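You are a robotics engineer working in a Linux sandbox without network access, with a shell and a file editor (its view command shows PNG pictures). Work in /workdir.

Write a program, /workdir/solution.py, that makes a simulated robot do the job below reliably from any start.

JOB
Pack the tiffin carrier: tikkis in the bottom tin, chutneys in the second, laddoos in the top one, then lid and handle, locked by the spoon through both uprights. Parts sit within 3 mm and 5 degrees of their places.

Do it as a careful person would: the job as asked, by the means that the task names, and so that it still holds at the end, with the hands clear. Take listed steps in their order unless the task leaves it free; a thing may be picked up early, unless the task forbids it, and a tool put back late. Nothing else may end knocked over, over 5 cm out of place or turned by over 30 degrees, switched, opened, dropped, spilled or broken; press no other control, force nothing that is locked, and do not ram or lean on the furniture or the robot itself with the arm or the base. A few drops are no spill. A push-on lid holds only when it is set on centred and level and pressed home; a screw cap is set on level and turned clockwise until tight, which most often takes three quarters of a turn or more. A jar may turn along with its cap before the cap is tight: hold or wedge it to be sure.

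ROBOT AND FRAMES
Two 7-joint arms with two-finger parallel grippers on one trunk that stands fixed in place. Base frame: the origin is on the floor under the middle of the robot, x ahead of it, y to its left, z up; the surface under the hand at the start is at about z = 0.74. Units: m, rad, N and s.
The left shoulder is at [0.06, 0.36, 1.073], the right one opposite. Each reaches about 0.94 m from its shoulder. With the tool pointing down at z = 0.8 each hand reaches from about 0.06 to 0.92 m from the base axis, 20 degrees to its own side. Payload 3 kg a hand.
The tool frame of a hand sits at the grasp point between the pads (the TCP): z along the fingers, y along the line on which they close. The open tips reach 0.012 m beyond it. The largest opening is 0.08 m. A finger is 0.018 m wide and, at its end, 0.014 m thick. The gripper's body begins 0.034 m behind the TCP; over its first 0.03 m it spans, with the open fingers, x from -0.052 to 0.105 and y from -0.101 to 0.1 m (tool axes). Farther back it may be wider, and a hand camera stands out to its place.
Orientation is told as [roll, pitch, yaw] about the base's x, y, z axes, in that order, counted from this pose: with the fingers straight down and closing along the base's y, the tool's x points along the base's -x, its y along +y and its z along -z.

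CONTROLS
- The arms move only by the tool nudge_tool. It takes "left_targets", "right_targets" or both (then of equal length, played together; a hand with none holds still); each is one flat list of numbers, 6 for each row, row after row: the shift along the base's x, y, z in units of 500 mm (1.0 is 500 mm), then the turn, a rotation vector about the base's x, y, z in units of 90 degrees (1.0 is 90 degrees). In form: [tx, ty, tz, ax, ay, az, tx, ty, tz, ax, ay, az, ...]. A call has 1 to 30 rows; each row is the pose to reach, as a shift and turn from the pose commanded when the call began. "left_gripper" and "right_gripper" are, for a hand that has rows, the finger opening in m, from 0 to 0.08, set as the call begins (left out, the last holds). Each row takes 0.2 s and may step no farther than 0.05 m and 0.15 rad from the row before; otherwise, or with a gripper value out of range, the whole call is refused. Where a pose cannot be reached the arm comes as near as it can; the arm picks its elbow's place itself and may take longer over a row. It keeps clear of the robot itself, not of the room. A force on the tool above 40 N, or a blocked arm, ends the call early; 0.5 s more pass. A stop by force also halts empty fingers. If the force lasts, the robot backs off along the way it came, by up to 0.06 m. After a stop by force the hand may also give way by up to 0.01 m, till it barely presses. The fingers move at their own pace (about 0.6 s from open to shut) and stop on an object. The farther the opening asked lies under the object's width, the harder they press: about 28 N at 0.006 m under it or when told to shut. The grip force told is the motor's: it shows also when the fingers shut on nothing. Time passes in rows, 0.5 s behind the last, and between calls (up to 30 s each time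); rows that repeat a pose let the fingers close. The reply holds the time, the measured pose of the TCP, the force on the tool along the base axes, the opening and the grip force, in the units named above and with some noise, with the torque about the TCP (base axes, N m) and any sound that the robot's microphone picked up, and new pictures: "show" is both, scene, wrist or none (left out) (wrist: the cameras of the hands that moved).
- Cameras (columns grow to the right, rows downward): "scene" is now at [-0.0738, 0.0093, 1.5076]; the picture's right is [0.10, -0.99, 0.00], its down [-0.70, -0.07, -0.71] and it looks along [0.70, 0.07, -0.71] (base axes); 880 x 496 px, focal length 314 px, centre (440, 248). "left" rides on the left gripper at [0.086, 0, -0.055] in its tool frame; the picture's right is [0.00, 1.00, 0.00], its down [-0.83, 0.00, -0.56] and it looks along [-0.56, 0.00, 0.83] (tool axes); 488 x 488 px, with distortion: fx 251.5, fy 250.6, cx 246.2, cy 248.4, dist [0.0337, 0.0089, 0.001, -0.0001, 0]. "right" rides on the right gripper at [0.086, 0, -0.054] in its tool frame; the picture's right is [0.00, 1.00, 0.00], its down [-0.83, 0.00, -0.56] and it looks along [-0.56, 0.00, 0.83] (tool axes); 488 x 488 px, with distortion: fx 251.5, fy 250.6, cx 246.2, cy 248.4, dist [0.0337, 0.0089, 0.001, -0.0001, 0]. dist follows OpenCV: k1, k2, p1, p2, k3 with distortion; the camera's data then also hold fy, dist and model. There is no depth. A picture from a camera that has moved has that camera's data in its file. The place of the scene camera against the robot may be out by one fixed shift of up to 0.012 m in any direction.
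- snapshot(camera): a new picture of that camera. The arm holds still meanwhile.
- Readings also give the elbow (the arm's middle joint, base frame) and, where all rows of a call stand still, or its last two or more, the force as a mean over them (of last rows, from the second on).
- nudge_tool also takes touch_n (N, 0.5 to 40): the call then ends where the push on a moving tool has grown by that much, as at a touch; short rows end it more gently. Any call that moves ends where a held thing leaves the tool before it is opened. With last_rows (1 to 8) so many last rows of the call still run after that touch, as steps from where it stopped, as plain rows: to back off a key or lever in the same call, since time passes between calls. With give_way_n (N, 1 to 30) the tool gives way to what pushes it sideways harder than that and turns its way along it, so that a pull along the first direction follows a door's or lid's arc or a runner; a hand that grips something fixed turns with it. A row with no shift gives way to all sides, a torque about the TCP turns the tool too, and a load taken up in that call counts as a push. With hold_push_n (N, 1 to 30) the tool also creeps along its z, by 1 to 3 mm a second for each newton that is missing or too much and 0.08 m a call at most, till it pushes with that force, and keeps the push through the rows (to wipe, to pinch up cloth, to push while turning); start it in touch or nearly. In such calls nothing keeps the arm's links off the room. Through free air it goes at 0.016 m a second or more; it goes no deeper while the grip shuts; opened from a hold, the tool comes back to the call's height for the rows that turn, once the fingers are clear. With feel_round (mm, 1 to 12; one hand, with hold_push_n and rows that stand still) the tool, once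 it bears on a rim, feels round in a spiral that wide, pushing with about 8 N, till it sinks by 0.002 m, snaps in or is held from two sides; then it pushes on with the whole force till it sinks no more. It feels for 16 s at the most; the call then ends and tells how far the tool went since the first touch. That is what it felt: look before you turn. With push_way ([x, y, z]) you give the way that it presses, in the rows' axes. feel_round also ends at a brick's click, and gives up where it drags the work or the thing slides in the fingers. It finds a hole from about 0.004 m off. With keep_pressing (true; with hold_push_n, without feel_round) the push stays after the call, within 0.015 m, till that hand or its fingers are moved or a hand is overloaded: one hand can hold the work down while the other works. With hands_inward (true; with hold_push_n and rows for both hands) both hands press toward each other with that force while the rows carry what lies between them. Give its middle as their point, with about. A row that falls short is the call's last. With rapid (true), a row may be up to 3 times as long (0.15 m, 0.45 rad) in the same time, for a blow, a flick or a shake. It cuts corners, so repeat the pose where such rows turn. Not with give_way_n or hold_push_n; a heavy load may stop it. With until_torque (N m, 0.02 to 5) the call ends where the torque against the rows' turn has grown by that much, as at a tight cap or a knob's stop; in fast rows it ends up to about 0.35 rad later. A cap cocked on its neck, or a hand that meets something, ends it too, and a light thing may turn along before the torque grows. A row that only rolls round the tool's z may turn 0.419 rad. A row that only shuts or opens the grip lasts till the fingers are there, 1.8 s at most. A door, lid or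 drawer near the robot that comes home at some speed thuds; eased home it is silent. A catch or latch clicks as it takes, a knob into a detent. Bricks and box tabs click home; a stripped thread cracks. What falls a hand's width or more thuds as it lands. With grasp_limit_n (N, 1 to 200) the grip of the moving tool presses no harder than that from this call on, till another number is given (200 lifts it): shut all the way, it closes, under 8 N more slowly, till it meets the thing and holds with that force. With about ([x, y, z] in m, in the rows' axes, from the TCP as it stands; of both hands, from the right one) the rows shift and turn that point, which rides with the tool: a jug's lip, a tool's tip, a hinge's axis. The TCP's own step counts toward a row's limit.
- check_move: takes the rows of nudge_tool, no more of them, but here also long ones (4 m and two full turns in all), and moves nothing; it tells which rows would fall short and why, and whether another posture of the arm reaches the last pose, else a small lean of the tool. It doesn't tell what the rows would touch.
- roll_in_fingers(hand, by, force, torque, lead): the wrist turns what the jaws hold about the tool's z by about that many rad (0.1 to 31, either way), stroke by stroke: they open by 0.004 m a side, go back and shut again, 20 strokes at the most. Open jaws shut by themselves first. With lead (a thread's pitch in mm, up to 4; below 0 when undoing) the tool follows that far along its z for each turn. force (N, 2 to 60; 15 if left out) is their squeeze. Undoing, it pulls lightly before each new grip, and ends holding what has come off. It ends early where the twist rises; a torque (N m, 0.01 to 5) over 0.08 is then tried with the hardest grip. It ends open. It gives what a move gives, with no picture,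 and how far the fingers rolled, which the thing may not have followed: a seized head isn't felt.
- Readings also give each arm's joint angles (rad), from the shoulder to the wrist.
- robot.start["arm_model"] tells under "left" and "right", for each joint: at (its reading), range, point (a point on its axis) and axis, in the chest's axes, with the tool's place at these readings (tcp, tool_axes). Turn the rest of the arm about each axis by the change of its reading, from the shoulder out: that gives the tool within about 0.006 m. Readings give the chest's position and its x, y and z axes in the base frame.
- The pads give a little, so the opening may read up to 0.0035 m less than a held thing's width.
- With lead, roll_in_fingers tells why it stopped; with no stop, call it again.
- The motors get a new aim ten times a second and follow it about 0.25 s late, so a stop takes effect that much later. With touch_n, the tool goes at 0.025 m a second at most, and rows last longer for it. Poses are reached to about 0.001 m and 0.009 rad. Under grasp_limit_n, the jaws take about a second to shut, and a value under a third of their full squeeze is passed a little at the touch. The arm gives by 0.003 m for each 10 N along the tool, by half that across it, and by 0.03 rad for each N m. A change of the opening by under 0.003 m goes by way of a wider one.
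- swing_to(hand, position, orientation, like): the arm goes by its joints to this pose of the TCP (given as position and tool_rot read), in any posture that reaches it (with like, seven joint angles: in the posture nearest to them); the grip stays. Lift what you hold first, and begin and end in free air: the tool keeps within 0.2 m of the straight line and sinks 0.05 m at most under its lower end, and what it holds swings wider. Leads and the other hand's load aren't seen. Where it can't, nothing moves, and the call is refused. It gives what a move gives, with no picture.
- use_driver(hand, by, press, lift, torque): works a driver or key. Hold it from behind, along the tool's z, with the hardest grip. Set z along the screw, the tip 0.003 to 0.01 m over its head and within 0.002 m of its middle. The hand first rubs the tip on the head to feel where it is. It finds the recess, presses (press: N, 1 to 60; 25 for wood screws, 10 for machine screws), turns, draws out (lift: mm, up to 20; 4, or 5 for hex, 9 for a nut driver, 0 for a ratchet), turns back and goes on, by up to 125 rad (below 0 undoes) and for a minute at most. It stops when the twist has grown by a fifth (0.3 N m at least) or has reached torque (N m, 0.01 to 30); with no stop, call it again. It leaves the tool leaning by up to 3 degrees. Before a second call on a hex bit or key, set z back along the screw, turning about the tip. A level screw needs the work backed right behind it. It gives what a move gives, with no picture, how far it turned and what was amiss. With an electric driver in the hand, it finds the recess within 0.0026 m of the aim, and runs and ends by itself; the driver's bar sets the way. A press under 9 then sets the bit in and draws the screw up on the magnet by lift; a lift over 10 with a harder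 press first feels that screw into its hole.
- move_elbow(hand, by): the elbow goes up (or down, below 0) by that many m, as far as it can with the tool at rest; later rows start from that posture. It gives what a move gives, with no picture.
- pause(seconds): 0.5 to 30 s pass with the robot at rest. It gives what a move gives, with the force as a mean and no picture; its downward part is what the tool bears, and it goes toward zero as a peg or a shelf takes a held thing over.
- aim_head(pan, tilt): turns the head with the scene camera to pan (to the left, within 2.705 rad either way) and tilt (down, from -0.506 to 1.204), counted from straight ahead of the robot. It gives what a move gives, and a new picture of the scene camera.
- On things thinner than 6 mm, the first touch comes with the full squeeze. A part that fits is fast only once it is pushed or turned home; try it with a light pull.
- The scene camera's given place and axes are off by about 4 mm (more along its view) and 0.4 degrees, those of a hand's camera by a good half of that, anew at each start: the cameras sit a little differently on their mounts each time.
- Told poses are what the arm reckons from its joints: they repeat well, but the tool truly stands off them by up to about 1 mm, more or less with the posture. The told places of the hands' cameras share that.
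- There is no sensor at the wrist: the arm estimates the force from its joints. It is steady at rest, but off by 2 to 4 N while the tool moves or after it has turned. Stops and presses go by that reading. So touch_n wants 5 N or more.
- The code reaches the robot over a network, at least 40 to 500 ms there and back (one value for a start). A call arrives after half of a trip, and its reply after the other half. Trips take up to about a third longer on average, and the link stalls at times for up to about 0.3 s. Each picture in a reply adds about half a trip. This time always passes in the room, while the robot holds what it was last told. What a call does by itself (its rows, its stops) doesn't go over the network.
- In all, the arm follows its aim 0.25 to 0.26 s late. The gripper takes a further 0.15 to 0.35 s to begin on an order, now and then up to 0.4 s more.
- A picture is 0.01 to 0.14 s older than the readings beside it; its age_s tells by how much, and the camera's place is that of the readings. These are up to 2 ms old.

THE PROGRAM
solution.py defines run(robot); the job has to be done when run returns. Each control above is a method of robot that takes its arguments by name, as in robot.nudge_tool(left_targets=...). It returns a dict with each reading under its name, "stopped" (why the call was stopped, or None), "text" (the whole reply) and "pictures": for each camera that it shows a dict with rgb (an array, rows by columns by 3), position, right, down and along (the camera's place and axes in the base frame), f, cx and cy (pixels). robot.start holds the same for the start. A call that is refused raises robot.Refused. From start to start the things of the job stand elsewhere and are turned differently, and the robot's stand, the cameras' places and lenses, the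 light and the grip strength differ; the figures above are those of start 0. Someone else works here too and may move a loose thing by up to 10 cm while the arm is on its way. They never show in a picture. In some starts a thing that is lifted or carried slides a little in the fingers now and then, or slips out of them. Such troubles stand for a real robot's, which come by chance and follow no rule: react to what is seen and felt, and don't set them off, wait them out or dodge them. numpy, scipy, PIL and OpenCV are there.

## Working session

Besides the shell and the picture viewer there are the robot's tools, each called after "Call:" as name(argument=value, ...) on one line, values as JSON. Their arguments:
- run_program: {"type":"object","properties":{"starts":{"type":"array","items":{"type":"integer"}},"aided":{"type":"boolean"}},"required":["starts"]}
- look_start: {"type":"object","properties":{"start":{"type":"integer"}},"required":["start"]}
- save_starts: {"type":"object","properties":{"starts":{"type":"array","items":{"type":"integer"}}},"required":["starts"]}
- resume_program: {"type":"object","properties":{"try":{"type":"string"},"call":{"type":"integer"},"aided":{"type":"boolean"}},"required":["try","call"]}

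Start 0 reads:
clock: 0.0
left_position: [0.5754, 0.129, 0.9975]
left_tool_rot: [0.0, 0.0, 0.0]
left_force: [0.0, 0.0, 0.0]
left_wrist_torque: [0.0, 0.0, 0.0]
left_width: 0.0799
left_finger_force: 0.2
left_joint angles: [0.344, 0.131, 0.08, 2.101, -0.014, 0.909, 0.431]
left_elbow: [0.174, 0.3121, 1.375]
right_position: [0.5904, -0.3085, 1.0535]
right_tool_rot: [0.0, 0.0, 0.0]
right_force: [0.0, 0.0, 0.0]
right_wrist_torque: [0.0, 0.0, 0.0]
right_width: 0.0799
right_finger_force: 0.0
right_joint angles: [0.07, -0.024, 0.026, 2.147, 0.0, 1.021, 0.096]
right_elbow: [0.1341, -0.353, 1.3909]
chest position: [0.0, 0.0001, 1.0729]
chest axes: [[1.0, 0.0, 0.0], [0.0, 1.0, 0.0], [0.0, 0.0, 1.0]]
head pan, tilt: [0.103, 0.785]
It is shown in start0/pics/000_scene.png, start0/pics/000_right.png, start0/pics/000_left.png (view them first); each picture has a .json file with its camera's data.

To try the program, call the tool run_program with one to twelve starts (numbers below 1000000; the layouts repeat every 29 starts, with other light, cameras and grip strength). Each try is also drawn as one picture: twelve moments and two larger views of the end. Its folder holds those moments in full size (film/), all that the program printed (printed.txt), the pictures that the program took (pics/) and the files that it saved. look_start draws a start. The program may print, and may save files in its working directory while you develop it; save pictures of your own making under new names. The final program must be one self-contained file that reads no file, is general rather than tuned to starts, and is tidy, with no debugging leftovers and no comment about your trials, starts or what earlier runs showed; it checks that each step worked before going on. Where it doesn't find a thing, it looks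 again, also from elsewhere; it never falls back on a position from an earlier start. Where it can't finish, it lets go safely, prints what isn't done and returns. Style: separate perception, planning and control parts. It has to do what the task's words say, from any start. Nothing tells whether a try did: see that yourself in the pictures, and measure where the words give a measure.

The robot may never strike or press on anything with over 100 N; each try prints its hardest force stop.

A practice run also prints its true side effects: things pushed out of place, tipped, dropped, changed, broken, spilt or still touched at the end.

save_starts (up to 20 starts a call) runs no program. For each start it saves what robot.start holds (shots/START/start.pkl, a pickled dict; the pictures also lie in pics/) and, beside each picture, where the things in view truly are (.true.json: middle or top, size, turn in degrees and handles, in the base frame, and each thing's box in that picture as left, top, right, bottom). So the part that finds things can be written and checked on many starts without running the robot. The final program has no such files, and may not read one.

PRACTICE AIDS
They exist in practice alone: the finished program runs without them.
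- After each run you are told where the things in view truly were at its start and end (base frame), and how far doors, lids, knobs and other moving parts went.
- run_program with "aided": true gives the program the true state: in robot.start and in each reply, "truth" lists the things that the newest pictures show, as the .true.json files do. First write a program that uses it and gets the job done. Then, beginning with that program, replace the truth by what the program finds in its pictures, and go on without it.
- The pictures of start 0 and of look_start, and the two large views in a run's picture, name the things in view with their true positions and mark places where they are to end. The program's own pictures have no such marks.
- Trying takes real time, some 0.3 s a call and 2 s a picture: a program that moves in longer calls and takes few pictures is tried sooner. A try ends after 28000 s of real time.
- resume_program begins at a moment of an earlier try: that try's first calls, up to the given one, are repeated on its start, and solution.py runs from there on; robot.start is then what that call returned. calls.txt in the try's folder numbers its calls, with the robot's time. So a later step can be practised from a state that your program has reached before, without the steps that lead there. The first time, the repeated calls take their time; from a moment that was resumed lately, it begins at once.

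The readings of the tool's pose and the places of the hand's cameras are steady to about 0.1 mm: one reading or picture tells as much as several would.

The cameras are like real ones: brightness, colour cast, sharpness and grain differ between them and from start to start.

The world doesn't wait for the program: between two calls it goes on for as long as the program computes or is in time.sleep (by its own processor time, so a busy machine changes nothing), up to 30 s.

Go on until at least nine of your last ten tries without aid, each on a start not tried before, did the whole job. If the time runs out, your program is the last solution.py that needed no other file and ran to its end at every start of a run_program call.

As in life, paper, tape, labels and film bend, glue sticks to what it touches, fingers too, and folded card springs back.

```bash
cd /workdir; ls -laR . | head -50; cat start0/pics/*.json; nproc; free -g; python3 -c "import numpy, scipy, cv2, sys; print(sys.version, numpy.__version__, scipy.__version__, cv2.__version__)"
```

```text
.:
total 16
drwxr-xr-x  4 agent agent 4096 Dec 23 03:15 .
drwxr-xr-x 22 root  root  4096 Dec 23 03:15 ..
drwxr-xr-x  2 agent agent 4096 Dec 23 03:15 pics
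drwxr-xr-x  3 agent agent 4096 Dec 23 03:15 start0

./pics:
total 8
drwxr-xr-x 2 agent agent 4096 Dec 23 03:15 .
drwxr-xr-x 4 agent agent 4096 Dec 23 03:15 ..

./start0:
total 12
drwxr-xr-x 3 agent agent 4096 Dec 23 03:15 .
drwxr-xr-x 4 agent agent 4096 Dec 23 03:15 ..
drwxr-xr-x 2 agent agent 4096 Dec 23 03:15 pics

./start0/pics:
total 1260
drwxr-xr-x 2 agent agent   4096 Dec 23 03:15 .
drwxr-xr-x 3 agent agent   4096 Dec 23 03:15 ..
-rw-r--r-- 1 agent agent    266 Jan  1  1970 000_left.json
-rw-r--r-- 1 agent agent 332535 Jan  1  1970 000_left.png
-rw-r--r-- 1 agent agent    272 Jan  1  1970 000_right.json
-rw-r--r-- 1 agent agent 369963 Jan  1  1970 000_right.png
-rw-r--r-- 1 agent agent    198 Jan  1  1970 000_scene.json
-rw-r--r-- 1 agent agent 559122 Jan  1  1970 000_scene.png
{"position": [0.49, 0.1294, 1.0521], "right": [-0.0027, 1.0, 0.0003], "down": [0.828, 0.002, 0.5608], "along": [0.5608, 0.0017, -0.828], "f": 251.5, "cx": 246.2, "cy": 248.4, "fy": 250.6, "dist": [0.0337, 0.0089, 0.001, -0.0001, 0], "model": "radial", "age_s": 0.02}{"position": [0.5044, -0.3093, 1.1077], "right": [-0.002, 1.0, 0.0003], "down": [0.8277, 0.0015, 0.5612], "along": [0.5612, 0.0013, -0.8277], "f": 251.5, "cx": 246.2, "cy": 248.4, "fy": 250.6, "dist": [0.0337, 0.0089, 0.001, -0.0001, 0], "model": "radial", "age_s": 0.022}{"position": [-0.0738, 0.0093, 1.5076], "right": [0.1028, -0.9947, 0.0], "down": [-0.7035, -0.0727, -0.7069], "along": [0.7032, 0.0727, -0.7073], "f": 314.1, "cx": 440.0, "cy": 248.0, "age_s": 0.04}2
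               total        used        free      shared  buff/cache   available
Mem:               3           0           3           0           0           3
Swap:              0           0           0
3.13.15 (main, Aug  5 2026, 12:25:43) [GCC 15.3.0] 2.3.5 1.16.1 4.12.0
```

View /workdir/start0/pics/000_scene.png

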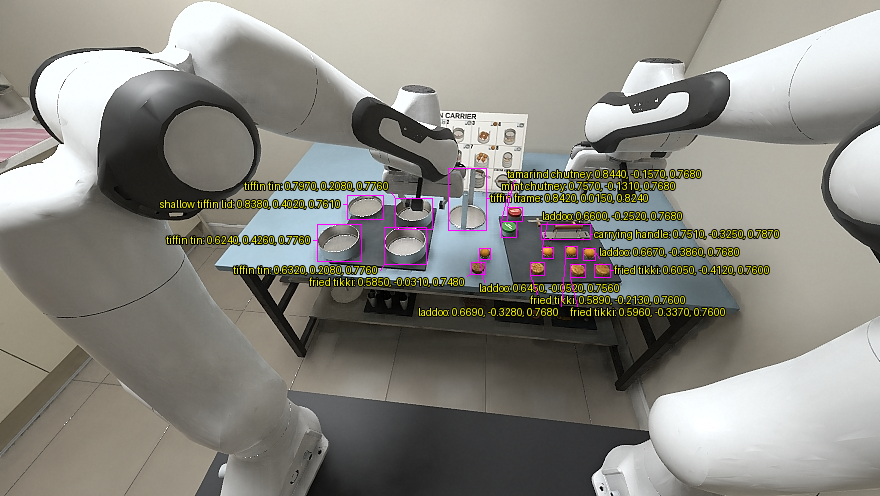

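View /workdir/start0/pics/000_right.png

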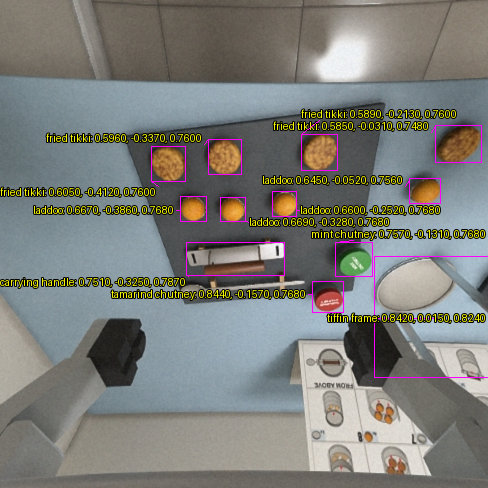

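View /workdir/start0/pics/000_left.png

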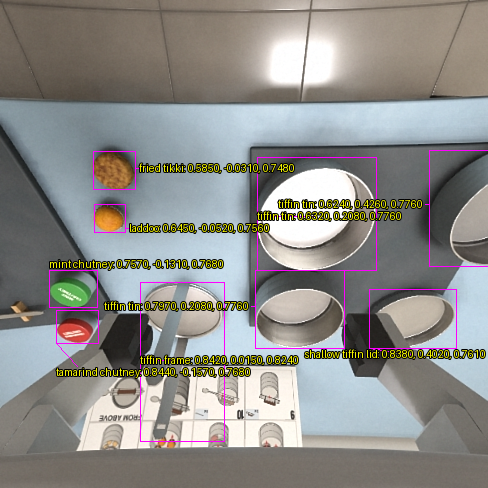

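Call:
save_starts(starts=[0,1,2,3,4,5,6,7,8,9,10,11,12,13,14,15,16,17,18,19])

```text
shots/0: start.pkl, pics/000_scene.true.json, pics/000_right.true.json, pics/000_left.true.json
shots/1: start.pkl, pics/000_scene.true.json, pics/000_right.true.json, pics/000_left.true.json
shots/2: start.pkl, pics/000_scene.true.json, pics/000_right.true.json, pics/000_left.true.json
shots/3: start.pkl, pics/000_scene.true.json, pics/000_right.true.json, pics/000_left.true.json
shots/4: start.pkl, pics/000_scene.true.json, pics/000_right.true.json, pics/000_left.true.json
shots/5: start.pkl, pics/000_scene.true.json, pics/000_right.true.json, pics/000_left.true.json
shots/6: start.pkl, pics/000_scene.true.json, pics/000_right.true.json, pics/000_left.true.json
shots/7: start.pkl, pics/000_scene.true.json, pics/000_right.true.json, pics/000_left.true.json
shots/8: start.pkl, pics/000_scene.true.json, pics/000_right.true.json, pics/000_left.true.json
shots/9: start.pkl, pics/000_scene.true.json, pics/000_right.true.json, pics/000_left.true.json
shots/10: start.pkl, pics/000_scene.true.json, pics/000_right.true.json, pics/000_left.true.json
shots/11: start.pkl, pics/000_scene.true.json, pics/000_right.true.json, pics/000_left.true.json
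shots/12: start.pkl, pics/000_scene.true.json, pics/000_right.true.json, pics/000_left.true.json
shots/13: start.pkl, pics/000_scene.true.json, pics/000_right.true.json, pics/000_left.true.json
shots/14: start.pkl, pics/000_scene.true.json, pics/000_right.true.json, pics/000_left.true.json
shots/15: start.pkl, pics/000_scene.true.json, pics/000_right.true.json, pics/000_left.true.json
shots/16: start.pkl, pics/000_scene.true.json, pics/000_right.true.json, pics/000_left.true.json
shots/17: start.pkl, pics/000_scene.true.json, pics/000_right.true.json, pics/000_left.true.json
shots/18: start.pkl, pics/000_scene.true.json, pics/000_right.true.json, pics/000_left.true.json
shots/19: start.pkl, pics/000_scene.true.json, pics/000_right.true.json, pics/000_left.true.json
```

Call:
look_start(start=1)

```text
clock: 0.0
left_position: [0.5866, 0.2394, 0.9943]
left_tool_rot: [0.0, 0.0, 0.0]
left_force: [0.0, 0.0, 0.0]
left_wrist_torque: [0.0, 0.0, 0.0]
left_width: 0.0799
left_finger_force: 0.0
left_joint angles: [0.14, 0.068, 0.087, 2.194, -0.007, 0.88, 0.23]
left_elbow: [0.1619, 0.3389, 1.383]
right_position: [0.5255, -0.186, 1.1005]
right_tool_rot: [0.0, 0.0, 0.0]
right_force: [0.0, 0.0, 0.0]
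right_wrist_torque: [0.0, 0.0, 0.0]
right_width: 0.0799
right_finger_force: 0.0
right_joint angles: [0.258, -0.175, 0.094, 2.19, 0.017, 1.124, 0.344]
right_elbow: [0.0829, -0.3461, 1.3979]
chest position: [0.0, 0.0001, 1.0731]
chest axes: [[1.0, 0.0, 0.0], [0.0, 1.0, 0.0], [0.0, 0.0, 1.0]]
head pan, tilt: [0.187, 0.789]
pictures: runs/002_start1/pics/000_scene.png, runs/002_start1/pics/000_right.png, runs/002_start1/pics/000_left.png
```

```bash
cd /workdir; cat shots/0/pics/000_scene.true.json; echo; cat shots/0/pics/000_right.true.json; echo; python3 -c "
import pickle
d=pickle.load(open('shots/0/start.pkl','rb'))
for k,v in d.items():
    if k=='pictures':
        for c,p in v.items(): print(c,{a:(b if a!='rgb' else b.shape) for a,b in p.items()})
    else: print(k,repr(v))
"
```

```text
{"time_s": 0.0, "things": [{"name": "tiffin frame", "centre": [0.842, 0.015, 0.824], "size": [0.142, 0.142, 0.168], "yaw": -8.0, "tilt": 0, "foot_top_z": [0.74, 0.908], "box": [448, 168, 486, 230]}, {"name": "tiffin tin", "centre": [0.632, 0.208, 0.776], "size": [0.132, 0.132, 0.048], "yaw": -90.0, "tilt": 0, "foot_top_z": [0.752, 0.8], "box": [384, 227, 426, 264]}, {"name": "tiffin tin", "centre": [0.624, 0.426, 0.776], "size": [0.132, 0.132, 0.048], "yaw": 149.0, "tilt": 0, "foot_top_z": [0.752, 0.8], "box": [317, 224, 361, 261]}, {"name": "tiffin tin", "centre": [0.797, 0.208, 0.776], "size": [0.132, 0.132, 0.048], "yaw": -90.0, "tilt": 0, "foot_top_z": [0.752, 0.8], "box": [395, 198, 432, 229]}, {"name": "shallow tiffin lid", "centre": [0.838, 0.402, 0.761], "size": [0.132, 0.132, 0.018], "yaw": 169.0, "tilt": 0, "foot_top_z": [0.752, 0.77], "box": [347, 195, 383, 219]}, {"name": "fried tikki", "centre": [0.585, -0.031, 0.748], "size": [0.043, 0.042, 0.017], "yaw": 8.0, "tilt":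 0, "foot_top_z": [0.74, 0.757], "box": [471, 262, 485, 274]}, {"name": "laddoo", "centre": [0.645, -0.052, 0.756], "size": [0.036, 0.036, 0.033], "yaw": 9.0, "tilt": 0, "foot_top_z": [0.74, 0.773], "box": [479, 248, 490, 259]}, {"name": "fried tikki", "centre": [0.589, -0.213, 0.76], "size": [0.043, 0.042, 0.017], "yaw": -132.0, "tilt": 0, "foot_top_z": [0.752, 0.769], "box": [530, 262, 544, 275]}, {"name": "laddoo", "centre": [0.66, -0.252, 0.768], "size": [0.036, 0.036, 0.033], "yaw": -83.0, "tilt": 0, "foot_top_z": [0.752, 0.785], "box": [542, 247, 553, 258]}, {"name": "fried tikki", "centre": [0.596, -0.337, 0.76], "size": [0.043, 0.042, 0.017], "yaw": 17.0, "tilt": 0, "foot_top_z": [0.752, 0.769], "box": [570, 264, 585, 277]}, {"name": "laddoo", "centre": [0.669, -0.328, 0.768], "size": [0.036, 0.036, 0.033], "yaw": -83.0, "tilt": 0, "foot_top_z": [0.752, 0.785], "box": [565, 246, 577, 258]}, {"name": "fried tikki", "centre": [0.605, -0.412, 0.76], "size": [0.043, 0.042, 0.017], "yaw": 67.0, "tilt": 0, "foot_top_z": [0.752, 0.769], "box": [594, 264, 610, 277]}, {"name": "laddoo", "centre": [0.667, -0.386, 0.768], "size": [0.036, 0.036, 0.033], "yaw": 32.0, "tilt": 0, "foot_top_z": [0.752, 0.785], "box": [583, 248, 595, 260]}, {"name": "mint chutney", "centre": [0.757, -0.131, 0.768], "size": [0.05, 0.05, 0.032], "yaw": -138.0, "tilt": 0, "foot_top_z": [0.752, 0.784], "box": [501, 221, 516, 237]}, {"name": "tamarind chutney", "centre": [0.844, -0.157, 0.768], "size": [0.05, 0.05, 0.032], "yaw": -77.0, "tilt": 0, "foot_top_z": [0.752, 0.784], "box": [507, 207, 522, 221]}, {"name": "carrying handle", "centre": [0.751, -0.325, 0.787], "size": [0.16, 0.03, 0.047], "yaw": -83.0, "tilt": 0, "foot_top_z": [0.764, 0.81], "box": [541, 224, 590, 239]}]}
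{"time_s": 0.0, "things": [{"name": "tiffin frame", "centre": [0.842, 0.015, 0.824], "size": [0.142, 0.142, 0.168], "yaw": -8.0, "tilt": 0, "foot_top_z": [0.74, 0.908], "box": [374, 256, 501, 377]}, {"name": "tiffin tin", "centre": [0.632, 0.208, 0.776], "size": [0.132, 0.132, 0.048], "yaw": -90.0, "tilt": 0, "foot_top_z": [0.752, 0.8]}, {"name": "tiffin tin", "centre": [0.624, 0.426, 0.776], "size": [0.132, 0.132, 0.048], "yaw": 149.0, "tilt": 0, "foot_top_z": [0.752, 0.8]}, {"name": "tiffin tin", "centre": [0.797, 0.208, 0.776], "size": [0.132, 0.132, 0.048], "yaw": -90.0, "tilt": 0, "foot_top_z": [0.752, 0.8]}, {"name": "shallow tiffin lid", "centre": [0.838, 0.402, 0.761], "size": [0.132, 0.132, 0.018], "yaw": 169.0, "tilt": 0, "foot_top_z": [0.752, 0.77]}, {"name": "fried tikki", "centre": [0.585, -0.031, 0.748], "size": [0.043, 0.042, 0.017], "yaw": 8.0, "tilt": 0, "foot_top_z": [0.74, 0.757], "box": [435, 125, 481, 162]}, {"name": "laddoo", "centre": [0.645, -0.052, 0.756], "size": [0.036, 0.036, 0.033], "yaw": 9.0, "tilt": 0, "foot_top_z": [0.74, 0.773], "box": [409, 178, 440, 203]}, {"name": "fried tikki", "centre": [0.589, -0.213, 0.76], "size": [0.043, 0.042, 0.017], "yaw": -132.0, "tilt": 0, "foot_top_z": [0.752, 0.769], "box": [301, 134, 337, 170]}, {"name": "laddoo", "centre": [0.66, -0.252, 0.768], "size": [0.036, 0.036, 0.033], "yaw": -83.0, "tilt": 0, "foot_top_z": [0.752, 0.785], "box": [272, 191, 296, 216]}, {"name": "fried tikki", "centre": [0.596, -0.337, 0.76], "size": [0.043, 0.042, 0.017], "yaw": 17.0, "tilt": 0, "foot_top_z": [0.752, 0.769], "box": [208, 139, 241, 174]}, {"name": "laddoo", "centre": [0.669, -0.328, 0.768], "size": [0.036, 0.036, 0.033], "yaw": -83.0, "tilt": 0, "foot_top_z": [0.752, 0.785], "box": [220, 197, 245, 221]}, {"name":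 "fried tikki", "centre": [0.605, -0.412, 0.76], "size": [0.043, 0.042, 0.017], "yaw": 67.0, "tilt": 0, "foot_top_z": [0.752, 0.769], "box": [151, 146, 185, 181]}, {"name": "laddoo", "centre": [0.667, -0.386, 0.768], "size": [0.036, 0.036, 0.033], "yaw": 32.0, "tilt": 0, "foot_top_z": [0.752, 0.785], "box": [180, 196, 206, 221]}, {"name": "mint chutney", "centre": [0.757, -0.131, 0.768], "size": [0.05, 0.05, 0.032], "yaw": -138.0, "tilt": 0, "foot_top_z": [0.752, 0.784], "box": [335, 242, 372, 276]}, {"name": "tamarind chutney", "centre": [0.844, -0.157, 0.768], "size": [0.05, 0.05, 0.032], "yaw": -77.0, "tilt": 0, "foot_top_z": [0.752, 0.784], "box": [312, 281, 343, 312]}, {"name": "carrying handle", "centre": [0.751, -0.325, 0.787], "size": [0.16, 0.03, 0.047], "yaw": -83.0, "tilt": 0, "foot_top_z": [0.764, 0.81], "box": [186, 242, 284, 275]}]}
stopped None
text 'clock: 0.0\nleft_position: [0.5754, 0.129, 0.9975]\nleft_tool_rot: [0.0, 0.0, 0.0]\nleft_force: [0.0, 0.0, 0.0]\nleft_wrist_torque: [0.0, 0.0, 0.0]\nleft_width: 0.0799\nleft_finger_force: 0.2\nleft_joint angles: [0.344, 0.131, 0.08, 2.101, -0.014, 0.909, 0.431]\nleft_elbow: [0.174, 0.3121, 1.375]\nright_position: [0.5904, -0.3085, 1.0535]\nright_tool_rot: [0.0, 0.0, 0.0]\nright_force: [0.0, 0.0, 0.0]\nright_wrist_torque: [0.0, 0.0, 0.0]\nright_width: 0.0799\nright_finger_force: 0.0\nright_joint angles: [0.07, -0.024, 0.026, 2.147, 0.0, 1.021, 0.096]\nright_elbow: [0.1341, -0.353, 1.3909]\nchest position: [0.0, 0.0001, 1.0729]\nchest axes: [[1.0, 0.0, 0.0], [0.0, 1.0, 0.0], [0.0, 0.0, 1.0]]\nhead pan, tilt: [0.103, 0.785]'
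clock 0.0
left_position [0.5754, 0.129, 0.9975]
left_tool_rot [0.0, 0.0, 0.0]
left_force [0.0, 0.0, 0.0]
left_wrist_torque [0.0, 0.0, 0.0]
left_width 0.0799
left_finger_force 0.2
left_joint angles [0.344, 0.131, 0.08, 2.101, -0.014, 0.909, 0.431]
left_elbow [0.174, 0.3121, 1.375]
right_position [0.5904, -0.3085, 1.0535]
right_tool_rot [0.0, 0.0, 0.0]
right_force [0.0, 0.0, 0.0]
right_wrist_torque [0.0, 0.0, 0.0]
right_width 0.0799
right_finger_force 0.0
right_joint angles [0.07, -0.024, 0.026, 2.147, 0.0, 1.021, 0.096]
right_elbow [0.1341, -0.353, 1.3909]
chest position [0.0, 0.0001, 1.0729]
chest axes [[1.0, 0.0, 0.0], [0.0, 1.0, 0.0], [0.0, 0.0, 1.0]]
head pan, tilt [0.103, 0.785]
scene {'position': array([-0.0738,  0.0093,  1.5076]), 'right': array([ 0.1028, -0.9947,  0.    ]), 'down': array([-0.7035, -0.0727, -0.7069]), 'along': array([ 0.7032,  0.0727, -0.7073]), 'f': 314.1, 'cx': 440.0, 'cy': 248.0, 'age_s': 0.04, 'rgb': (496, 880, 3)}
right {'position': array([ 0.5044, -0.3093,  1.1077]), 'right': array([-2.e-03,  1.e+00,  3.e-04]), 'down': array([0.8277, 0.0015, 0.5612]), 'along': array([ 0.5612,  0.0013, -0.8277]), 'f': 251.5, 'cx': 246.2, 'cy': 248.4, 'fy': 250.6, 'dist': array([ 0.0337,  0.0089,  0.001 , -0.0001,  0.    ]), 'model': 'radial', 'age_s': 0.022, 'rgb': (488, 488, 3)}
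left {'position': array([0.49  , 0.1294, 1.0521]), 'right': array([-2.7e-03,  1.0e+00,  3.0e-04]), 'down': array([0.828 , 0.002 , 0.5608]), 'along': array([ 0.5608,  0.0017, -0.828 ]), 'f': 251.5, 'cx': 246.2, 'cy': 248.4, 'fy': 250.6, 'dist': array([ 0.0337,  0.0089,  0.001 , -0.0001,  0.    ]), 'model': 'radial', 'age_s': 0.02, 'rgb': (488, 488, 3)}
arm_model {'left': {'at': [0.34313, 0.1316, 0.08029, 2.10155, -0.01326, 0.90914, 0.43127], 'range': [[-2.86234, 2.86234], [-1.72788, 1.72788], [-2.86234, 2.86234], [0.10472, 3.03687], [-2.86234, 2.86234], [-0.57596, 3.12414], [-3.64774, 2.07694]], 'point': [[0.06, 0.36, 0.0], [0.06, 0.36, 0.0], [0.0991, 0.3461, 0.3133], [0.1736, 0.3124, 0.3025], [0.4954, 0.1657, 0.1315], [0.4954, 0.1657, 0.1315], [0.5753, 0.129, 0.0245]], 'axis': [[0.0, 0.0, -1.0], [0.3364, 0.9417, 0.0], [-0.1236, 0.0441, -0.9914], [0.4101, 0.912, -0.0105], [-0.7167, 0.3294, 0.6146], [0.4176, 0.9087, -0.0001], [0.0003, 0.0, 1.0]], 'slides': [False, False, False, False, False, False, False], 'tcp': [0.5753, 0.129, -0.0755], 'tool_axes': [[-1.0, -0.0006, 0.0003], [-0.0006, 1.0, 0.0], [-0.0003, 0.0, -1.0]]}, 'right': {'at': [0.06946, -0.02531, 0.02705, 2.14623, 0.0007, 1.02049, 0.09599], 'range': [[-2.86234, 2.86234], [-1.72788, 1.72788], [-2.86234, 2.86234], [0.10472, 3.03687], [-2.86234, 2.86234], [-0.57596, 3.12414], [-3.64774, 2.07694]], 'point': [[0.06, -0.36, 0.0], [0.06, -0.36, 0.0], [0.052, -0.3606, 0.3159], [0.1341, -0.3526, 0.318], [0.5029, -0.317, 0.1876], [0.5029, -0.317, 0.1876], [0.5905, -0.3086, 0.0806]], 'axis': [[0.0, 0.0, 1.0], [-0.0694, 0.9976, 0.0], [-0.0252, -0.0018, 0.9997], [-0.0963, 0.9954, -0.0007], [0.8485, 0.0817, -0.5228], [-0.0959, 0.9954, -0.0001], [0.0003, 0.0, -1.0]], 'slides': [False, False, False, False, False, False, False],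 'tcp': [0.5905, -0.3086, -0.0194], 'tool_axes': [[-1.0, -0.0001, -0.0003], [-0.0001, 1.0, 0.0], [0.0003, 0.0, -1.0]]}}
```

View /workdir/runs/002_start1/pics/000_scene.png

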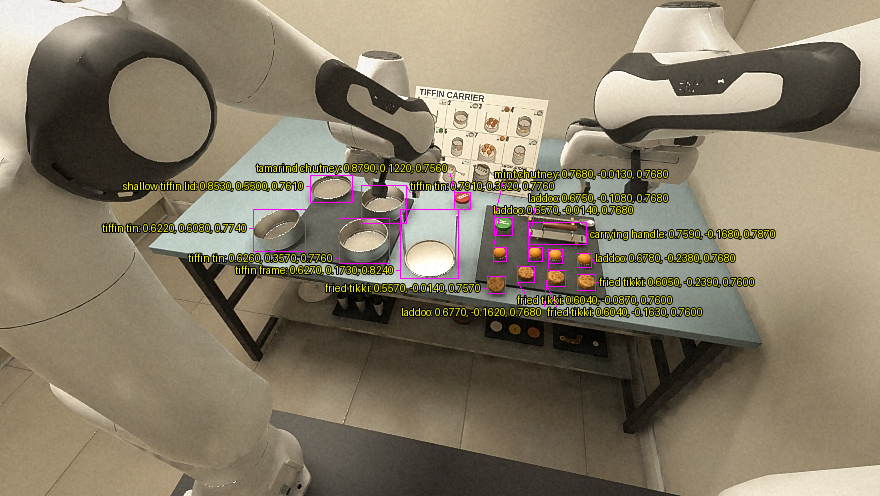

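View /workdir/runs/002_start1/pics/000_right.png

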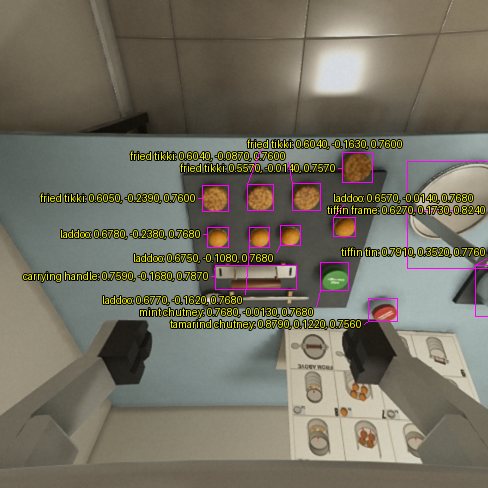

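Call:
save_starts(starts=[20,21,22,23,24,25,26,27,28])

```text
shots/20: start.pkl, pics/000_scene.true.json, pics/000_right.true.json, pics/000_left.true.json
shots/21: start.pkl, pics/000_scene.true.json, pics/000_right.true.json, pics/000_left.true.json
shots/22: start.pkl, pics/000_scene.true.json, pics/000_right.true.json, pics/000_left.true.json
shots/23: start.pkl, pics/000_scene.true.json, pics/000_right.true.json, pics/000_left.true.json
shots/24: start.pkl, pics/000_scene.true.json, pics/000_right.true.json, pics/000_left.true.json
shots/25: start.pkl, pics/000_scene.true.json, pics/000_right.true.json, pics/000_left.true.json
shots/26: start.pkl, pics/000_scene.true.json, pics/000_right.true.json, pics/000_left.true.json
shots/27: start.pkl, pics/000_scene.true.json, pics/000_right.true.json, pics/000_left.true.json
shots/28: start.pkl, pics/000_scene.true.json, pics/000_right.true.json, pics/000_left.true.json
```

```bash
cd /workdir; cat > tab.py <<'E'
import json,pickle
for s in range(29):
    th={}
    for c in ['scene','left','right']:
        for t in json.load(open(f'shots/{s}/pics/000_{c}.true.json'))['things']:
            th[(t['name'],tuple(t['centre']))]=t
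    d=pickle.load(open(f'shots/{s}/start.pkl','rb'))
    print('==',s,d['left_position'],d['right_position'],d['chest position'],d['head pan, tilt'])
    out=[]
    for (n,c),t in sorted(th.items()):
        n=n.split()[-1] if 'chut' not in n else n[:4]
        out.append(f"{n}({c[0]:.3f},{c[1]:.3f},{t['foot_top_z'][0]:.3f}"+(f",y{t['yaw']:.0f}" if n in('frame','handle','spoon') else '')+(f",T{t['tilt']}" if t['tilt'] else '')+")")
    print(' '.join(out))
E
python3 tab.py; python3 -c "import matplotlib; print(matplotlib.__version__)"; pip list 2>/dev/null
```

```text
== 0 [0.5754, 0.129, 0.9975] [0.5904, -0.3085, 1.0535] [0.0, 0.0001, 1.0729] [0.103, 0.785]
handle(0.751,-0.325,0.764,y-83) tikki(0.585,-0.031,0.740) tikki(0.589,-0.213,0.752) tikki(0.596,-0.337,0.752) tikki(0.605,-0.412,0.752) laddoo(0.645,-0.052,0.740) laddoo(0.660,-0.252,0.752) laddoo(0.667,-0.386,0.752) laddoo(0.669,-0.328,0.752) mint(0.757,-0.131,0.752) lid(0.838,0.402,0.752) tama(0.844,-0.157,0.752) frame(0.842,0.015,0.740,y-8) tin(0.624,0.426,0.752) tin(0.632,0.208,0.752) tin(0.797,0.208,0.752)
== 1 [0.5866, 0.2394, 0.9943] [0.5255, -0.186, 1.1005] [0.0, 0.0001, 1.0731] [0.187, 0.789]
handle(0.759,-0.168,0.764,y-89) tikki(0.557,-0.014,0.736,T31) tikki(0.604,-0.163,0.752) tikki(0.604,-0.087,0.752) tikki(0.605,-0.239,0.752) laddoo(0.657,-0.014,0.752) laddoo(0.675,-0.108,0.752) laddoo(0.677,-0.162,0.752) laddoo(0.678,-0.238,0.752) mint(0.768,-0.013,0.752) lid(0.853,0.550,0.752) tama(0.879,0.122,0.740) frame(0.627,0.173,0.740,y-86) tin(0.622,0.608,0.737,T10) tin(0.626,0.357,0.752) tin(0.791,0.352,0.752)
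== 2 [0.6089, 0.3039, 1.0855] [0.5741, -0.2171, 1.0605] [0.0, 0.0001, 1.073] [0.047, 0.77]
handle(0.797,-0.207,0.764,y-92) tikki(0.585,-0.292,0.736,T21) tikki(0.643,-0.195,0.752) tikki(0.653,-0.130,0.752) tikki(0.662,0.016,0.736,T31) laddoo(0.706,-0.252,0.752) laddoo(0.709,-0.066,0.752) laddoo(0.716,-0.197,0.752) laddoo(0.718,-0.121,0.752) mint(0.800,-0.034,0.752) lid(0.880,0.506,0.752) tama(0.881,-0.036,0.752) frame(0.801,0.116,0.740,y-7) tin(0.662,0.578,0.736,T10) tin(0.678,0.321,0.752) tin(0.861,0.309,0.752)
== 3 [0.5558, 0.1795, 1.0448] [0.4878, -0.1631, 1.0865] [0.0001, -0.0, 1.073] [0.115, 0.771]
handle(0.750,-0.205,0.764,y-90) tikki(0.535,-0.105,0.740) tikki(0.548,-0.268,0.735,T29) tikki(0.592,-0.016,0.752) tikki(0.606,-0.162,0.752) laddoo(0.668,-0.198,0.752) laddoo(0.668,-0.122,0.752) laddoo(0.668,-0.046,0.752) laddoo(0.673,-0.255,0.752) mint(0.762,-0.058,0.752) lid(0.843,0.524,0.752) tama(0.860,-0.001,0.752) frame(0.716,0.119,0.740,y-74) tin(0.600,0.506,0.752) tin(0.640,0.307,0.752) tin(0.804,0.321,0.752)
== 4 [0.5329, 0.2292, 1.0519] [0.5812, -0.2988, 1.0537] [0.0001, 0.0001, 1.0729] [0.195, 0.792]
handle(0.737,-0.220,0.764,y-89) tikki(0.522,-0.317,0.740) tikki(0.581,-0.139,0.752) tikki(0.582,-0.215,0.752) tikki(0.595,-0.038,0.752) laddoo(0.639,-0.223,0.752) laddoo(0.654,-0.138,0.752) laddoo(0.656,-0.290,0.752) laddoo(0.662,-0.051,0.752) mint(0.741,-0.023,0.752) lid(0.796,0.525,0.752) tama(0.853,-0.042,0.752) frame(0.637,0.139,0.740,y12) tin(0.600,0.561,0.736,T11) tin(0.633,0.316,0.752) tin(0.798,0.316,0.752)
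== 5 [0.586, 0.2012, 1.0361] [0.4706, -0.2082, 0.9942] [0.0, 0.0001, 1.0729] [0.201, 0.827]
handle(0.743,-0.268,0.764,y-95) tikki(0.583,-0.324,0.752) tikki(0.590,-0.248,0.752) tikki(0.596,-0.173,0.752) tikki(0.609,-0.022,0.740) laddoo(0.652,-0.095,0.752) laddoo(0.656,-0.330,0.752) laddoo(0.662,-0.254,0.752) laddoo(0.669,-0.179,0.752) mint(0.755,-0.096,0.752) lid(0.824,0.429,0.752) tama(0.859,-0.114,0.752) frame(0.791,0.052,0.740,y-82) tin(0.638,0.246,0.752) tin(0.641,0.479,0.752) tin(0.802,0.259,0.752)
== 6 [0.6465, 0.1581, 1.0084] [0.5461, -0.2531, 1.0511] [-0.0002, 0.0, 1.073] [0.099, 0.787]
handle(0.752,-0.279,0.764,y-87) tikki(0.532,-0.108,0.736,T21) tikki(0.550,-0.389,0.737,T23) tikki(0.592,-0.205,0.752) tikki(0.597,-0.281,0.752) laddoo(0.612,-0.090,0.752) laddoo(0.665,-0.201,0.752) laddoo(0.670,-0.277,0.752) laddoo(0.674,-0.353,0.752) mint(0.739,-0.107,0.752) lid(0.807,0.489,0.752) tama(0.821,-0.102,0.752) frame(0.821,0.054,0.740,y-110) tin(0.605,0.488,0.752) tin(0.621,0.249,0.752) tin(0.786,0.259,0.752)
== 7 [0.6565, 0.2276, 1.0376] [0.62, -0.3153, 1.076] [0.0001, -0.0001, 1.0732] [0.117, 0.764]
handle(0.747,-0.216,0.764,y-93) tikki(0.547,-0.187,0.734,T29) tikki(0.556,-0.026,0.738,T29) tikki(0.575,-0.112,0.752) tikki(0.599,-0.312,0.752) laddoo(0.662,-0.280,0.752) laddoo(0.666,-0.205,0.752) laddoo(0.671,-0.129,0.752) laddoo(0.675,-0.053,0.752) mint(0.754,-0.007,0.752) lid(0.850,0.519,0.752) tama(0.857,0.040,0.740) frame(0.695,0.161,0.740,y-82) tin(0.602,0.608,0.736,T9) tin(0.614,0.347,0.752) tin(0.779,0.337,0.752)
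== 8 [0.5166, 0.3276, 1.0524] [0.6065, -0.1177, 1.0587] [-0.0, 0.0002, 1.0728] [0.113, 0.787]
handle(0.750,-0.105,0.764,y-90) tikki(0.545,-0.103,0.737,T26) tikki(0.570,0.019,0.752) tikki(0.573,0.094,0.752) tikki(0.590,-0.194,0.752) laddoo(0.637,0.050,0.752) laddoo(0.658,-0.028,0.752) laddoo(0.668,-0.174,0.752) laddoo(0.668,-0.098,0.752) mint(0.763,0.069,0.752) lid(0.789,0.601,0.752) tama(0.859,0.100,0.752) frame(0.622,0.227,0.740,y12) tin(0.589,0.602,0.752) tin(0.614,0.418,0.752) tin(0.779,0.415,0.752)
== 9 [0.602, 0.2411, 1.0474] [0.4944, -0.1808, 0.9946] [-0.0001, -0.0001, 1.0729] [0.141, 0.78]
handle(0.757,-0.205,0.764,y-89) tikki(0.556,-0.221,0.735,T30) tikki(0.587,0.011,0.735,T30) tikki(0.600,-0.125,0.752) tikki(0.603,-0.314,0.752) laddoo(0.661,-0.055,0.752) laddoo(0.670,-0.301,0.752) laddoo(0.673,-0.124,0.752) laddoo(0.681,-0.188,0.752) mint(0.750,-0.032,0.752) lid(0.805,0.532,0.752) tama(0.843,-0.011,0.752) frame(0.694,0.122,0.740,y-87) tin(0.622,0.508,0.752) tin(0.634,0.321,0.752) tin(0.799,0.315,0.752)
== 10 [0.6091, 0.2755, 1.0735] [0.4888, -0.1709, 1.0959] [0.0001, 0.0, 1.073] [0.253, 0.761]
handle(0.750,-0.105,0.764,y-90) tikki(0.537,0.132,0.740) tikki(0.549,-0.199,0.736,T31) tikki(0.595,-0.098,0.752) tikki(0.595,-0.022,0.752) laddoo(0.618,0.151,0.740) laddoo(0.668,-0.174,0.752) laddoo(0.668,-0.098,0.752) laddoo(0.668,-0.022,0.752) mint(0.766,0.051,0.752) lid(0.794,0.590,0.752) tama(0.884,0.070,0.736,T28) frame(0.734,0.211,0.740,y-85) tin(0.568,0.588,0.752) tin(0.595,0.387,0.752) tin(0.795,0.400,0.752)
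== 11 [0.5174, 0.144, 1.029] [0.4448, -0.2862, 1.0436] [0.0001, -0.0001, 1.0732] [0.099, 0.761]
handle(0.750,-0.255,0.764,y-90) tikki(0.572,-0.330,0.752) tikki(0.592,-0.052,0.752) tikki(0.595,-0.248,0.752) tikki(0.595,-0.172,0.752) laddoo(0.668,-0.324,0.752) laddoo(0.668,-0.248,0.752) laddoo(0.668,-0.172,0.752) laddoo(0.683,0.048,0.731,T71) mint(0.747,-0.082,0.752) lid(0.862,0.460,0.752) tama(0.823,-0.057,0.752) frame(0.824,0.081,0.740,y6) tin(0.590,0.499,0.752) tin(0.616,0.272,0.752) tin(0.780,0.264,0.752)
== 12 [0.4788, 0.0812, 1.0707] [0.4465, -0.2861, 1.0636] [-0.0, -0.0001, 1.0732] [0.108, 0.787]
handle(0.750,-0.305,0.764,y-90) tikki(0.541,-0.228,0.737,T22) tikki(0.559,-0.039,0.740) tikki(0.561,-0.368,0.752) tikki(0.595,-0.298,0.752) laddoo(0.668,-0.374,0.752) laddoo(0.668,-0.298,0.752) laddoo(0.668,-0.146,0.752) laddoo(0.672,-0.210,0.752) mint(0.747,-0.132,0.752) lid(0.845,0.430,0.752) tama(0.865,-0.047,0.740) frame(0.686,0.027,0.740,y97) tin(0.631,0.205,0.752) tin(0.648,0.390,0.752) tin(0.796,0.202,0.752)
== 13 [0.5371, 0.1513, 1.0339] [0.5262, -0.3926, 1.0132] [-0.0001, -0.0, 1.0731] [0.133, 0.812]
handle(0.748,-0.313,0.764,y-87) tikki(0.542,-0.052,0.740) tikki(0.547,-0.389,0.735,T25) tikki(0.561,-0.314,0.752) tikki(0.593,-0.217,0.752) laddoo(0.628,-0.310,0.752) laddoo(0.643,-0.144,0.752) laddoo(0.661,-0.235,0.752) laddoo(0.670,-0.386,0.752) mint(0.735,-0.140,0.752) lid(0.881,0.396,0.735,T11) tama(0.817,-0.136,0.752) frame(0.755,0.015,0.740,y-86) tin(0.631,0.431,0.752) tin(0.640,0.202,0.752) tin(0.805,0.205,0.752)
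== 14 [0.5848, 0.271, 1.1026] [0.507, -0.173, 1.054] [0.0001, -0.0, 1.073] [0.175, 0.74]
handle(0.776,-0.175,0.764,y-90) tikki(0.615,-0.083,0.752) tikki(0.620,-0.017,0.752) tikki(0.621,-0.245,0.752) tikki(0.621,-0.169,0.752) laddoo(0.688,-0.182,0.752) laddoo(0.693,-0.093,0.752) laddoo(0.693,-0.017,0.752) laddoo(0.694,-0.245,0.752) mint(0.779,-0.047,0.752) lid(0.870,0.554,0.752) tama(0.853,0.110,0.740) frame(0.665,0.171,0.740,y-158) tin(0.605,0.534,0.752) tin(0.641,0.368,0.752) tin(0.860,0.353,0.752)
== 15 [0.4916, 0.2495, 1.0469] [0.6378, -0.1671, 1.0259] [0.0001, -0.0, 1.0729] [0.271, 0.806]
handle(0.750,-0.105,0.764,y-90) tikki(0.595,-0.098,0.752) tikki(0.600,-0.206,0.752) tikki(0.606,0.012,0.752) tikki(0.650,0.116,0.738,T27) laddoo(0.668,-0.174,0.752) laddoo(0.668,-0.098,0.752) laddoo(0.668,-0.022,0.752) laddoo(0.668,0.054,0.752) mint(0.754,0.102,0.752) lid(0.818,0.591,0.752) tama(0.867,0.135,0.740) frame(0.735,0.220,0.740,y-90) tin(0.624,0.611,0.752) tin(0.634,0.394,0.752) tin(0.799,0.406,0.752)
== 16 [0.5434, 0.1696, 1.0958] [0.4971, -0.1788, 1.0793] [0.0, 0.0001, 1.073] [0.173, 0.752]
handle(0.754,-0.219,0.764,y-91) tikki(0.569,-0.041,0.752) tikki(0.589,-0.142,0.752) tikki(0.599,-0.209,0.752) tikki(0.604,-0.313,0.752) laddoo(0.642,-0.057,0.752) laddoo(0.661,-0.201,0.752) laddoo(0.674,-0.134,0.752) laddoo(0.693,-0.276,0.752) mint(0.755,-0.046,0.752) lid(0.857,0.553,0.752) tama(0.865,-0.021,0.752) frame(0.723,0.127,0.740,y-90) tin(0.603,0.315,0.752) tin(0.654,0.502,0.752) tin(0.802,0.325,0.752)
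== 17 [0.4935, 0.2786, 1.0995] [0.5764, -0.129, 1.0398] [0.0001, 0.0, 1.0728] [0.258, 0.824]
handle(0.752,-0.115,0.764,y-92) tikki(0.544,0.089,0.740) tikki(0.550,-0.184,0.734,T35) tikki(0.597,-0.103,0.752) tikki(0.607,0.019,0.752) laddoo(0.668,-0.181,0.752) laddoo(0.670,-0.105,0.752) laddoo(0.677,-0.051,0.752) laddoo(0.690,0.059,0.752) mint(0.769,0.040,0.752) lid(0.833,0.577,0.752) tama(0.869,0.068,0.752) frame(0.606,0.223,0.740,y164) tin(0.620,0.437,0.752) tin(0.644,0.649,0.752) tin(0.784,0.416,0.752)
== 18 [0.5332, 0.2241, 1.0379] [0.6108, -0.3114, 0.9974] [0.0, -0.0002, 1.073] [0.166, 0.803]
handle(0.750,-0.205,0.764,y-90) tikki(0.546,-0.263,0.736,T26) tikki(0.550,-0.190,0.737,T33) tikki(0.558,-0.088,0.752) tikki(0.576,0.013,0.735,T32) laddoo(0.638,0.082,0.728,T70) laddoo(0.641,-0.187,0.752) laddoo(0.668,-0.274,0.752) laddoo(0.668,-0.122,0.752) mint(0.747,-0.032,0.752) lid(0.791,0.571,0.738,T9) tama(0.829,-0.032,0.752) frame(0.817,0.118,0.740,y-74) tin(0.625,0.310,0.752) tin(0.625,0.475,0.752) tin(0.790,0.311,0.752)
== 19 [0.6138, 0.3343, 1.0976] [0.5946, -0.1642, 1.0149] [0.0, -0.0001, 1.0731] [0.251, 0.806]
handle(0.789,-0.152,0.764,y-89) tikki(0.598,-0.148,0.752) tikki(0.605,-0.228,0.752) tikki(0.632,-0.072,0.752) tikki(0.637,0.048,0.752) laddoo(0.703,0.005,0.752) laddoo(0.705,-0.071,0.752) laddoo(0.706,-0.147,0.752) laddoo(0.708,-0.223,0.752) mint(0.811,0.012,0.752) lid(0.853,0.557,0.752) tama(0.797,0.132,0.740) frame(0.619,0.182,0.740,y82) tin(0.605,0.603,0.735,T11) tin(0.632,0.358,0.752) tin(0.797,0.358,0.752)
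== 20 [0.5427, 0.2019, 1.0954] [0.5859, -0.2657, 1.0915] [-0.0001, -0.0001, 1.073] [0.185, 0.81]
handle(0.735,-0.270,0.764,y-94) tikki(0.559,-0.177,0.752) tikki(0.570,-0.040,0.735,T29) tikki(0.576,-0.329,0.752) tikki(0.581,-0.254,0.752) laddoo(0.635,-0.190,0.752) laddoo(0.649,-0.334,0.752) laddoo(0.654,-0.258,0.752) laddoo(0.664,-0.106,0.752) mint(0.743,-0.097,0.752) lid(0.828,0.503,0.734,T11) tama(0.829,-0.088,0.752) frame(0.780,0.065,0.740,y20) tin(0.601,0.486,0.752) tin(0.614,0.265,0.752) tin(0.779,0.260,0.752)
== 21 [0.5162, 0.1992, 1.0336] [0.4853, -0.1874, 1.0143] [-0.0003, -0.0002, 1.073] [0.063, 0.77]
handle(0.748,-0.157,0.764,y-88) tikki(0.535,-0.077,0.736,T21) tikki(0.593,-0.156,0.752) tikki(0.595,0.118,0.740) tikki(0.596,-0.232,0.752) laddoo(0.663,-0.077,0.752) laddoo(0.666,-0.153,0.752) laddoo(0.669,-0.229,0.752) laddoo(0.670,0.031,0.752) mint(0.739,0.015,0.752) lid(0.863,0.599,0.752) tama(0.877,0.016,0.734,T26) frame(0.832,0.174,0.740,y159) tin(0.635,0.365,0.752) tin(0.647,0.570,0.752) tin(0.800,0.361,0.752)
== 22 [0.6165, 0.2206, 1.0781] [0.6221, -0.2973, 1.0686] [-0.0001, -0.0001, 1.073] [0.194, 0.798]
handle(0.747,-0.217,0.764,y-92) tikki(0.553,-0.268,0.752) tikki(0.579,0.065,0.740) tikki(0.592,-0.204,0.752) tikki(0.596,-0.128,0.752) laddoo(0.662,-0.283,0.752) laddoo(0.665,-0.207,0.752) laddoo(0.669,-0.131,0.752) laddoo(0.679,-0.067,0.752) mint(0.751,-0.081,0.752) lid(0.827,0.504,0.752) tama(0.833,-0.047,0.752) frame(0.803,0.120,0.740,y-143) tin(0.614,0.532,0.752) tin(0.639,0.322,0.752) tin(0.804,0.320,0.752)
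== 23 [0.4791, 0.0745, 1.0461] [0.5311, -0.3503, 1.0956] [-0.0, 0.0, 1.0729] [0.026, 0.754]
handle(0.750,-0.305,0.764,y-90) tikki(0.542,-0.303,0.738,T22) tikki(0.563,-0.226,0.752) tikki(0.569,-0.380,0.752) tikki(0.595,-0.146,0.752) laddoo(0.668,-0.298,0.752) laddoo(0.668,-0.222,0.752) laddoo(0.668,-0.146,0.752) laddoo(0.674,-0.362,0.752) mint(0.752,-0.176,0.752) lid(0.792,0.444,0.752) tama(0.852,-0.085,0.738,T31) frame(0.738,0.039,0.740,y84) tin(0.606,0.215,0.752) tin(0.607,0.380,0.752) tin(0.771,0.214,0.752)
== 24 [0.6363, 0.2287, 1.0624] [0.4821, -0.1991, 1.0115] [-0.0, -0.0001, 1.0731] [0.171, 0.761]
handle(0.753,-0.218,0.764,y-83) tikki(0.571,-0.308,0.752) tikki(0.593,-0.134,0.752) tikki(0.598,-0.230,0.752) tikki(0.612,0.069,0.740) laddoo(0.661,-0.146,0.752) laddoo(0.662,-0.197,0.752) laddoo(0.662,-0.031,0.752) laddoo(0.679,-0.297,0.752) mint(0.726,-0.023,0.752) lid(0.804,0.601,0.735,T9) tama(0.830,-0.038,0.752) frame(0.747,0.128,0.740,y-107) tin(0.605,0.545,0.752) tin(0.636,0.331,0.752) tin(0.800,0.344,0.752)
== 25 [0.5311, 0.2482, 1.0854] [0.4956, -0.2666, 1.018] [-0.0, -0.0, 1.0731] [0.073, 0.808]
handle(0.750,-0.205,0.764,y-90) tikki(0.562,-0.105,0.752) tikki(0.578,0.013,0.738,T33) tikki(0.589,-0.178,0.752) tikki(0.595,-0.274,0.752) laddoo(0.667,0.034,0.728,T71) laddoo(0.668,-0.198,0.752) laddoo(0.668,-0.122,0.752) laddoo(0.674,-0.258,0.752) mint(0.778,-0.004,0.752) lid(0.782,0.471,0.752) tama(0.856,-0.022,0.752) frame(0.615,0.131,0.740,y-174) tin(0.607,0.495,0.752) tin(0.610,0.312,0.752) tin(0.775,0.306,0.752)
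== 26 [0.6152, 0.2042, 1.0945] [0.5905, -0.2917, 1.0574] [-0.0001, -0.0001, 1.0731] [0.098, 0.77]
handle(0.744,-0.213,0.764,y-90) tikki(0.536,-0.203,0.736,T22) tikki(0.564,-0.298,0.752) tikki(0.565,-0.118,0.752) tikki(0.586,0.044,0.740) laddoo(0.630,-0.067,0.752) laddoo(0.632,-0.301,0.752) laddoo(0.650,-0.183,0.752) laddoo(0.663,-0.130,0.752) mint(0.743,-0.040,0.752) lid(0.841,0.486,0.752) tama(0.854,-0.017,0.752) frame(0.746,0.111,0.740,y-93) tin(0.633,0.308,0.752) tin(0.651,0.558,0.739,T10) tin(0.798,0.308,0.752)
== 27 [0.5715, 0.1725, 1.0065] [0.6096, -0.2669, 1.0671] [-0.0, 0.0001, 1.073] [0.115, 0.771]
handle(0.745,-0.267,0.764,y-92) tikki(0.554,-0.028,0.740) tikki(0.555,-0.357,0.752) tikki(0.558,-0.267,0.752) tikki(0.593,-0.178,0.752) laddoo(0.660,-0.333,0.752) laddoo(0.663,-0.257,0.752) laddoo(0.666,-0.181,0.752) laddoo(0.675,0.019,0.731,T70) mint(0.748,-0.094,0.752) lid(0.839,0.443,0.752) tama(0.830,-0.097,0.752) frame(0.834,0.054,0.740,y76) tin(0.626,0.270,0.752) tin(0.636,0.498,0.752) tin(0.790,0.255,0.752)
== 28 [0.6242, 0.2611, 1.0646] [0.5673, -0.2632, 1.0758] [0.0002, -0.0001, 1.0728] [0.063, 0.798]
handle(0.767,-0.207,0.764,y-89) tikki(0.584,-0.136,0.752) tikki(0.594,-0.283,0.752) tikki(0.612,-0.203,0.752) tikki(0.614,-0.021,0.752) laddoo(0.683,-0.125,0.752) laddoo(0.685,-0.201,0.752) laddoo(0.686,-0.277,0.752) laddoo(0.693,-0.008,0.752) mint(0.776,-0.010,0.752) lid(0.850,0.486,0.752) tama(0.873,-0.039,0.752) frame(0.604,0.128,0.740,y-104) tin(0.638,0.318,0.752) tin(0.643,0.553,0.752) tin(0.803,0.314,0.752)Traceback (most recent call last):
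  File "<string>", line 1, in <module>
    import matplotlib; print(matplotlib.__version__)
    ^^^^^^^^^^^^^^^^^
ModuleNotFoundError: No module named 'matplotlib'
```

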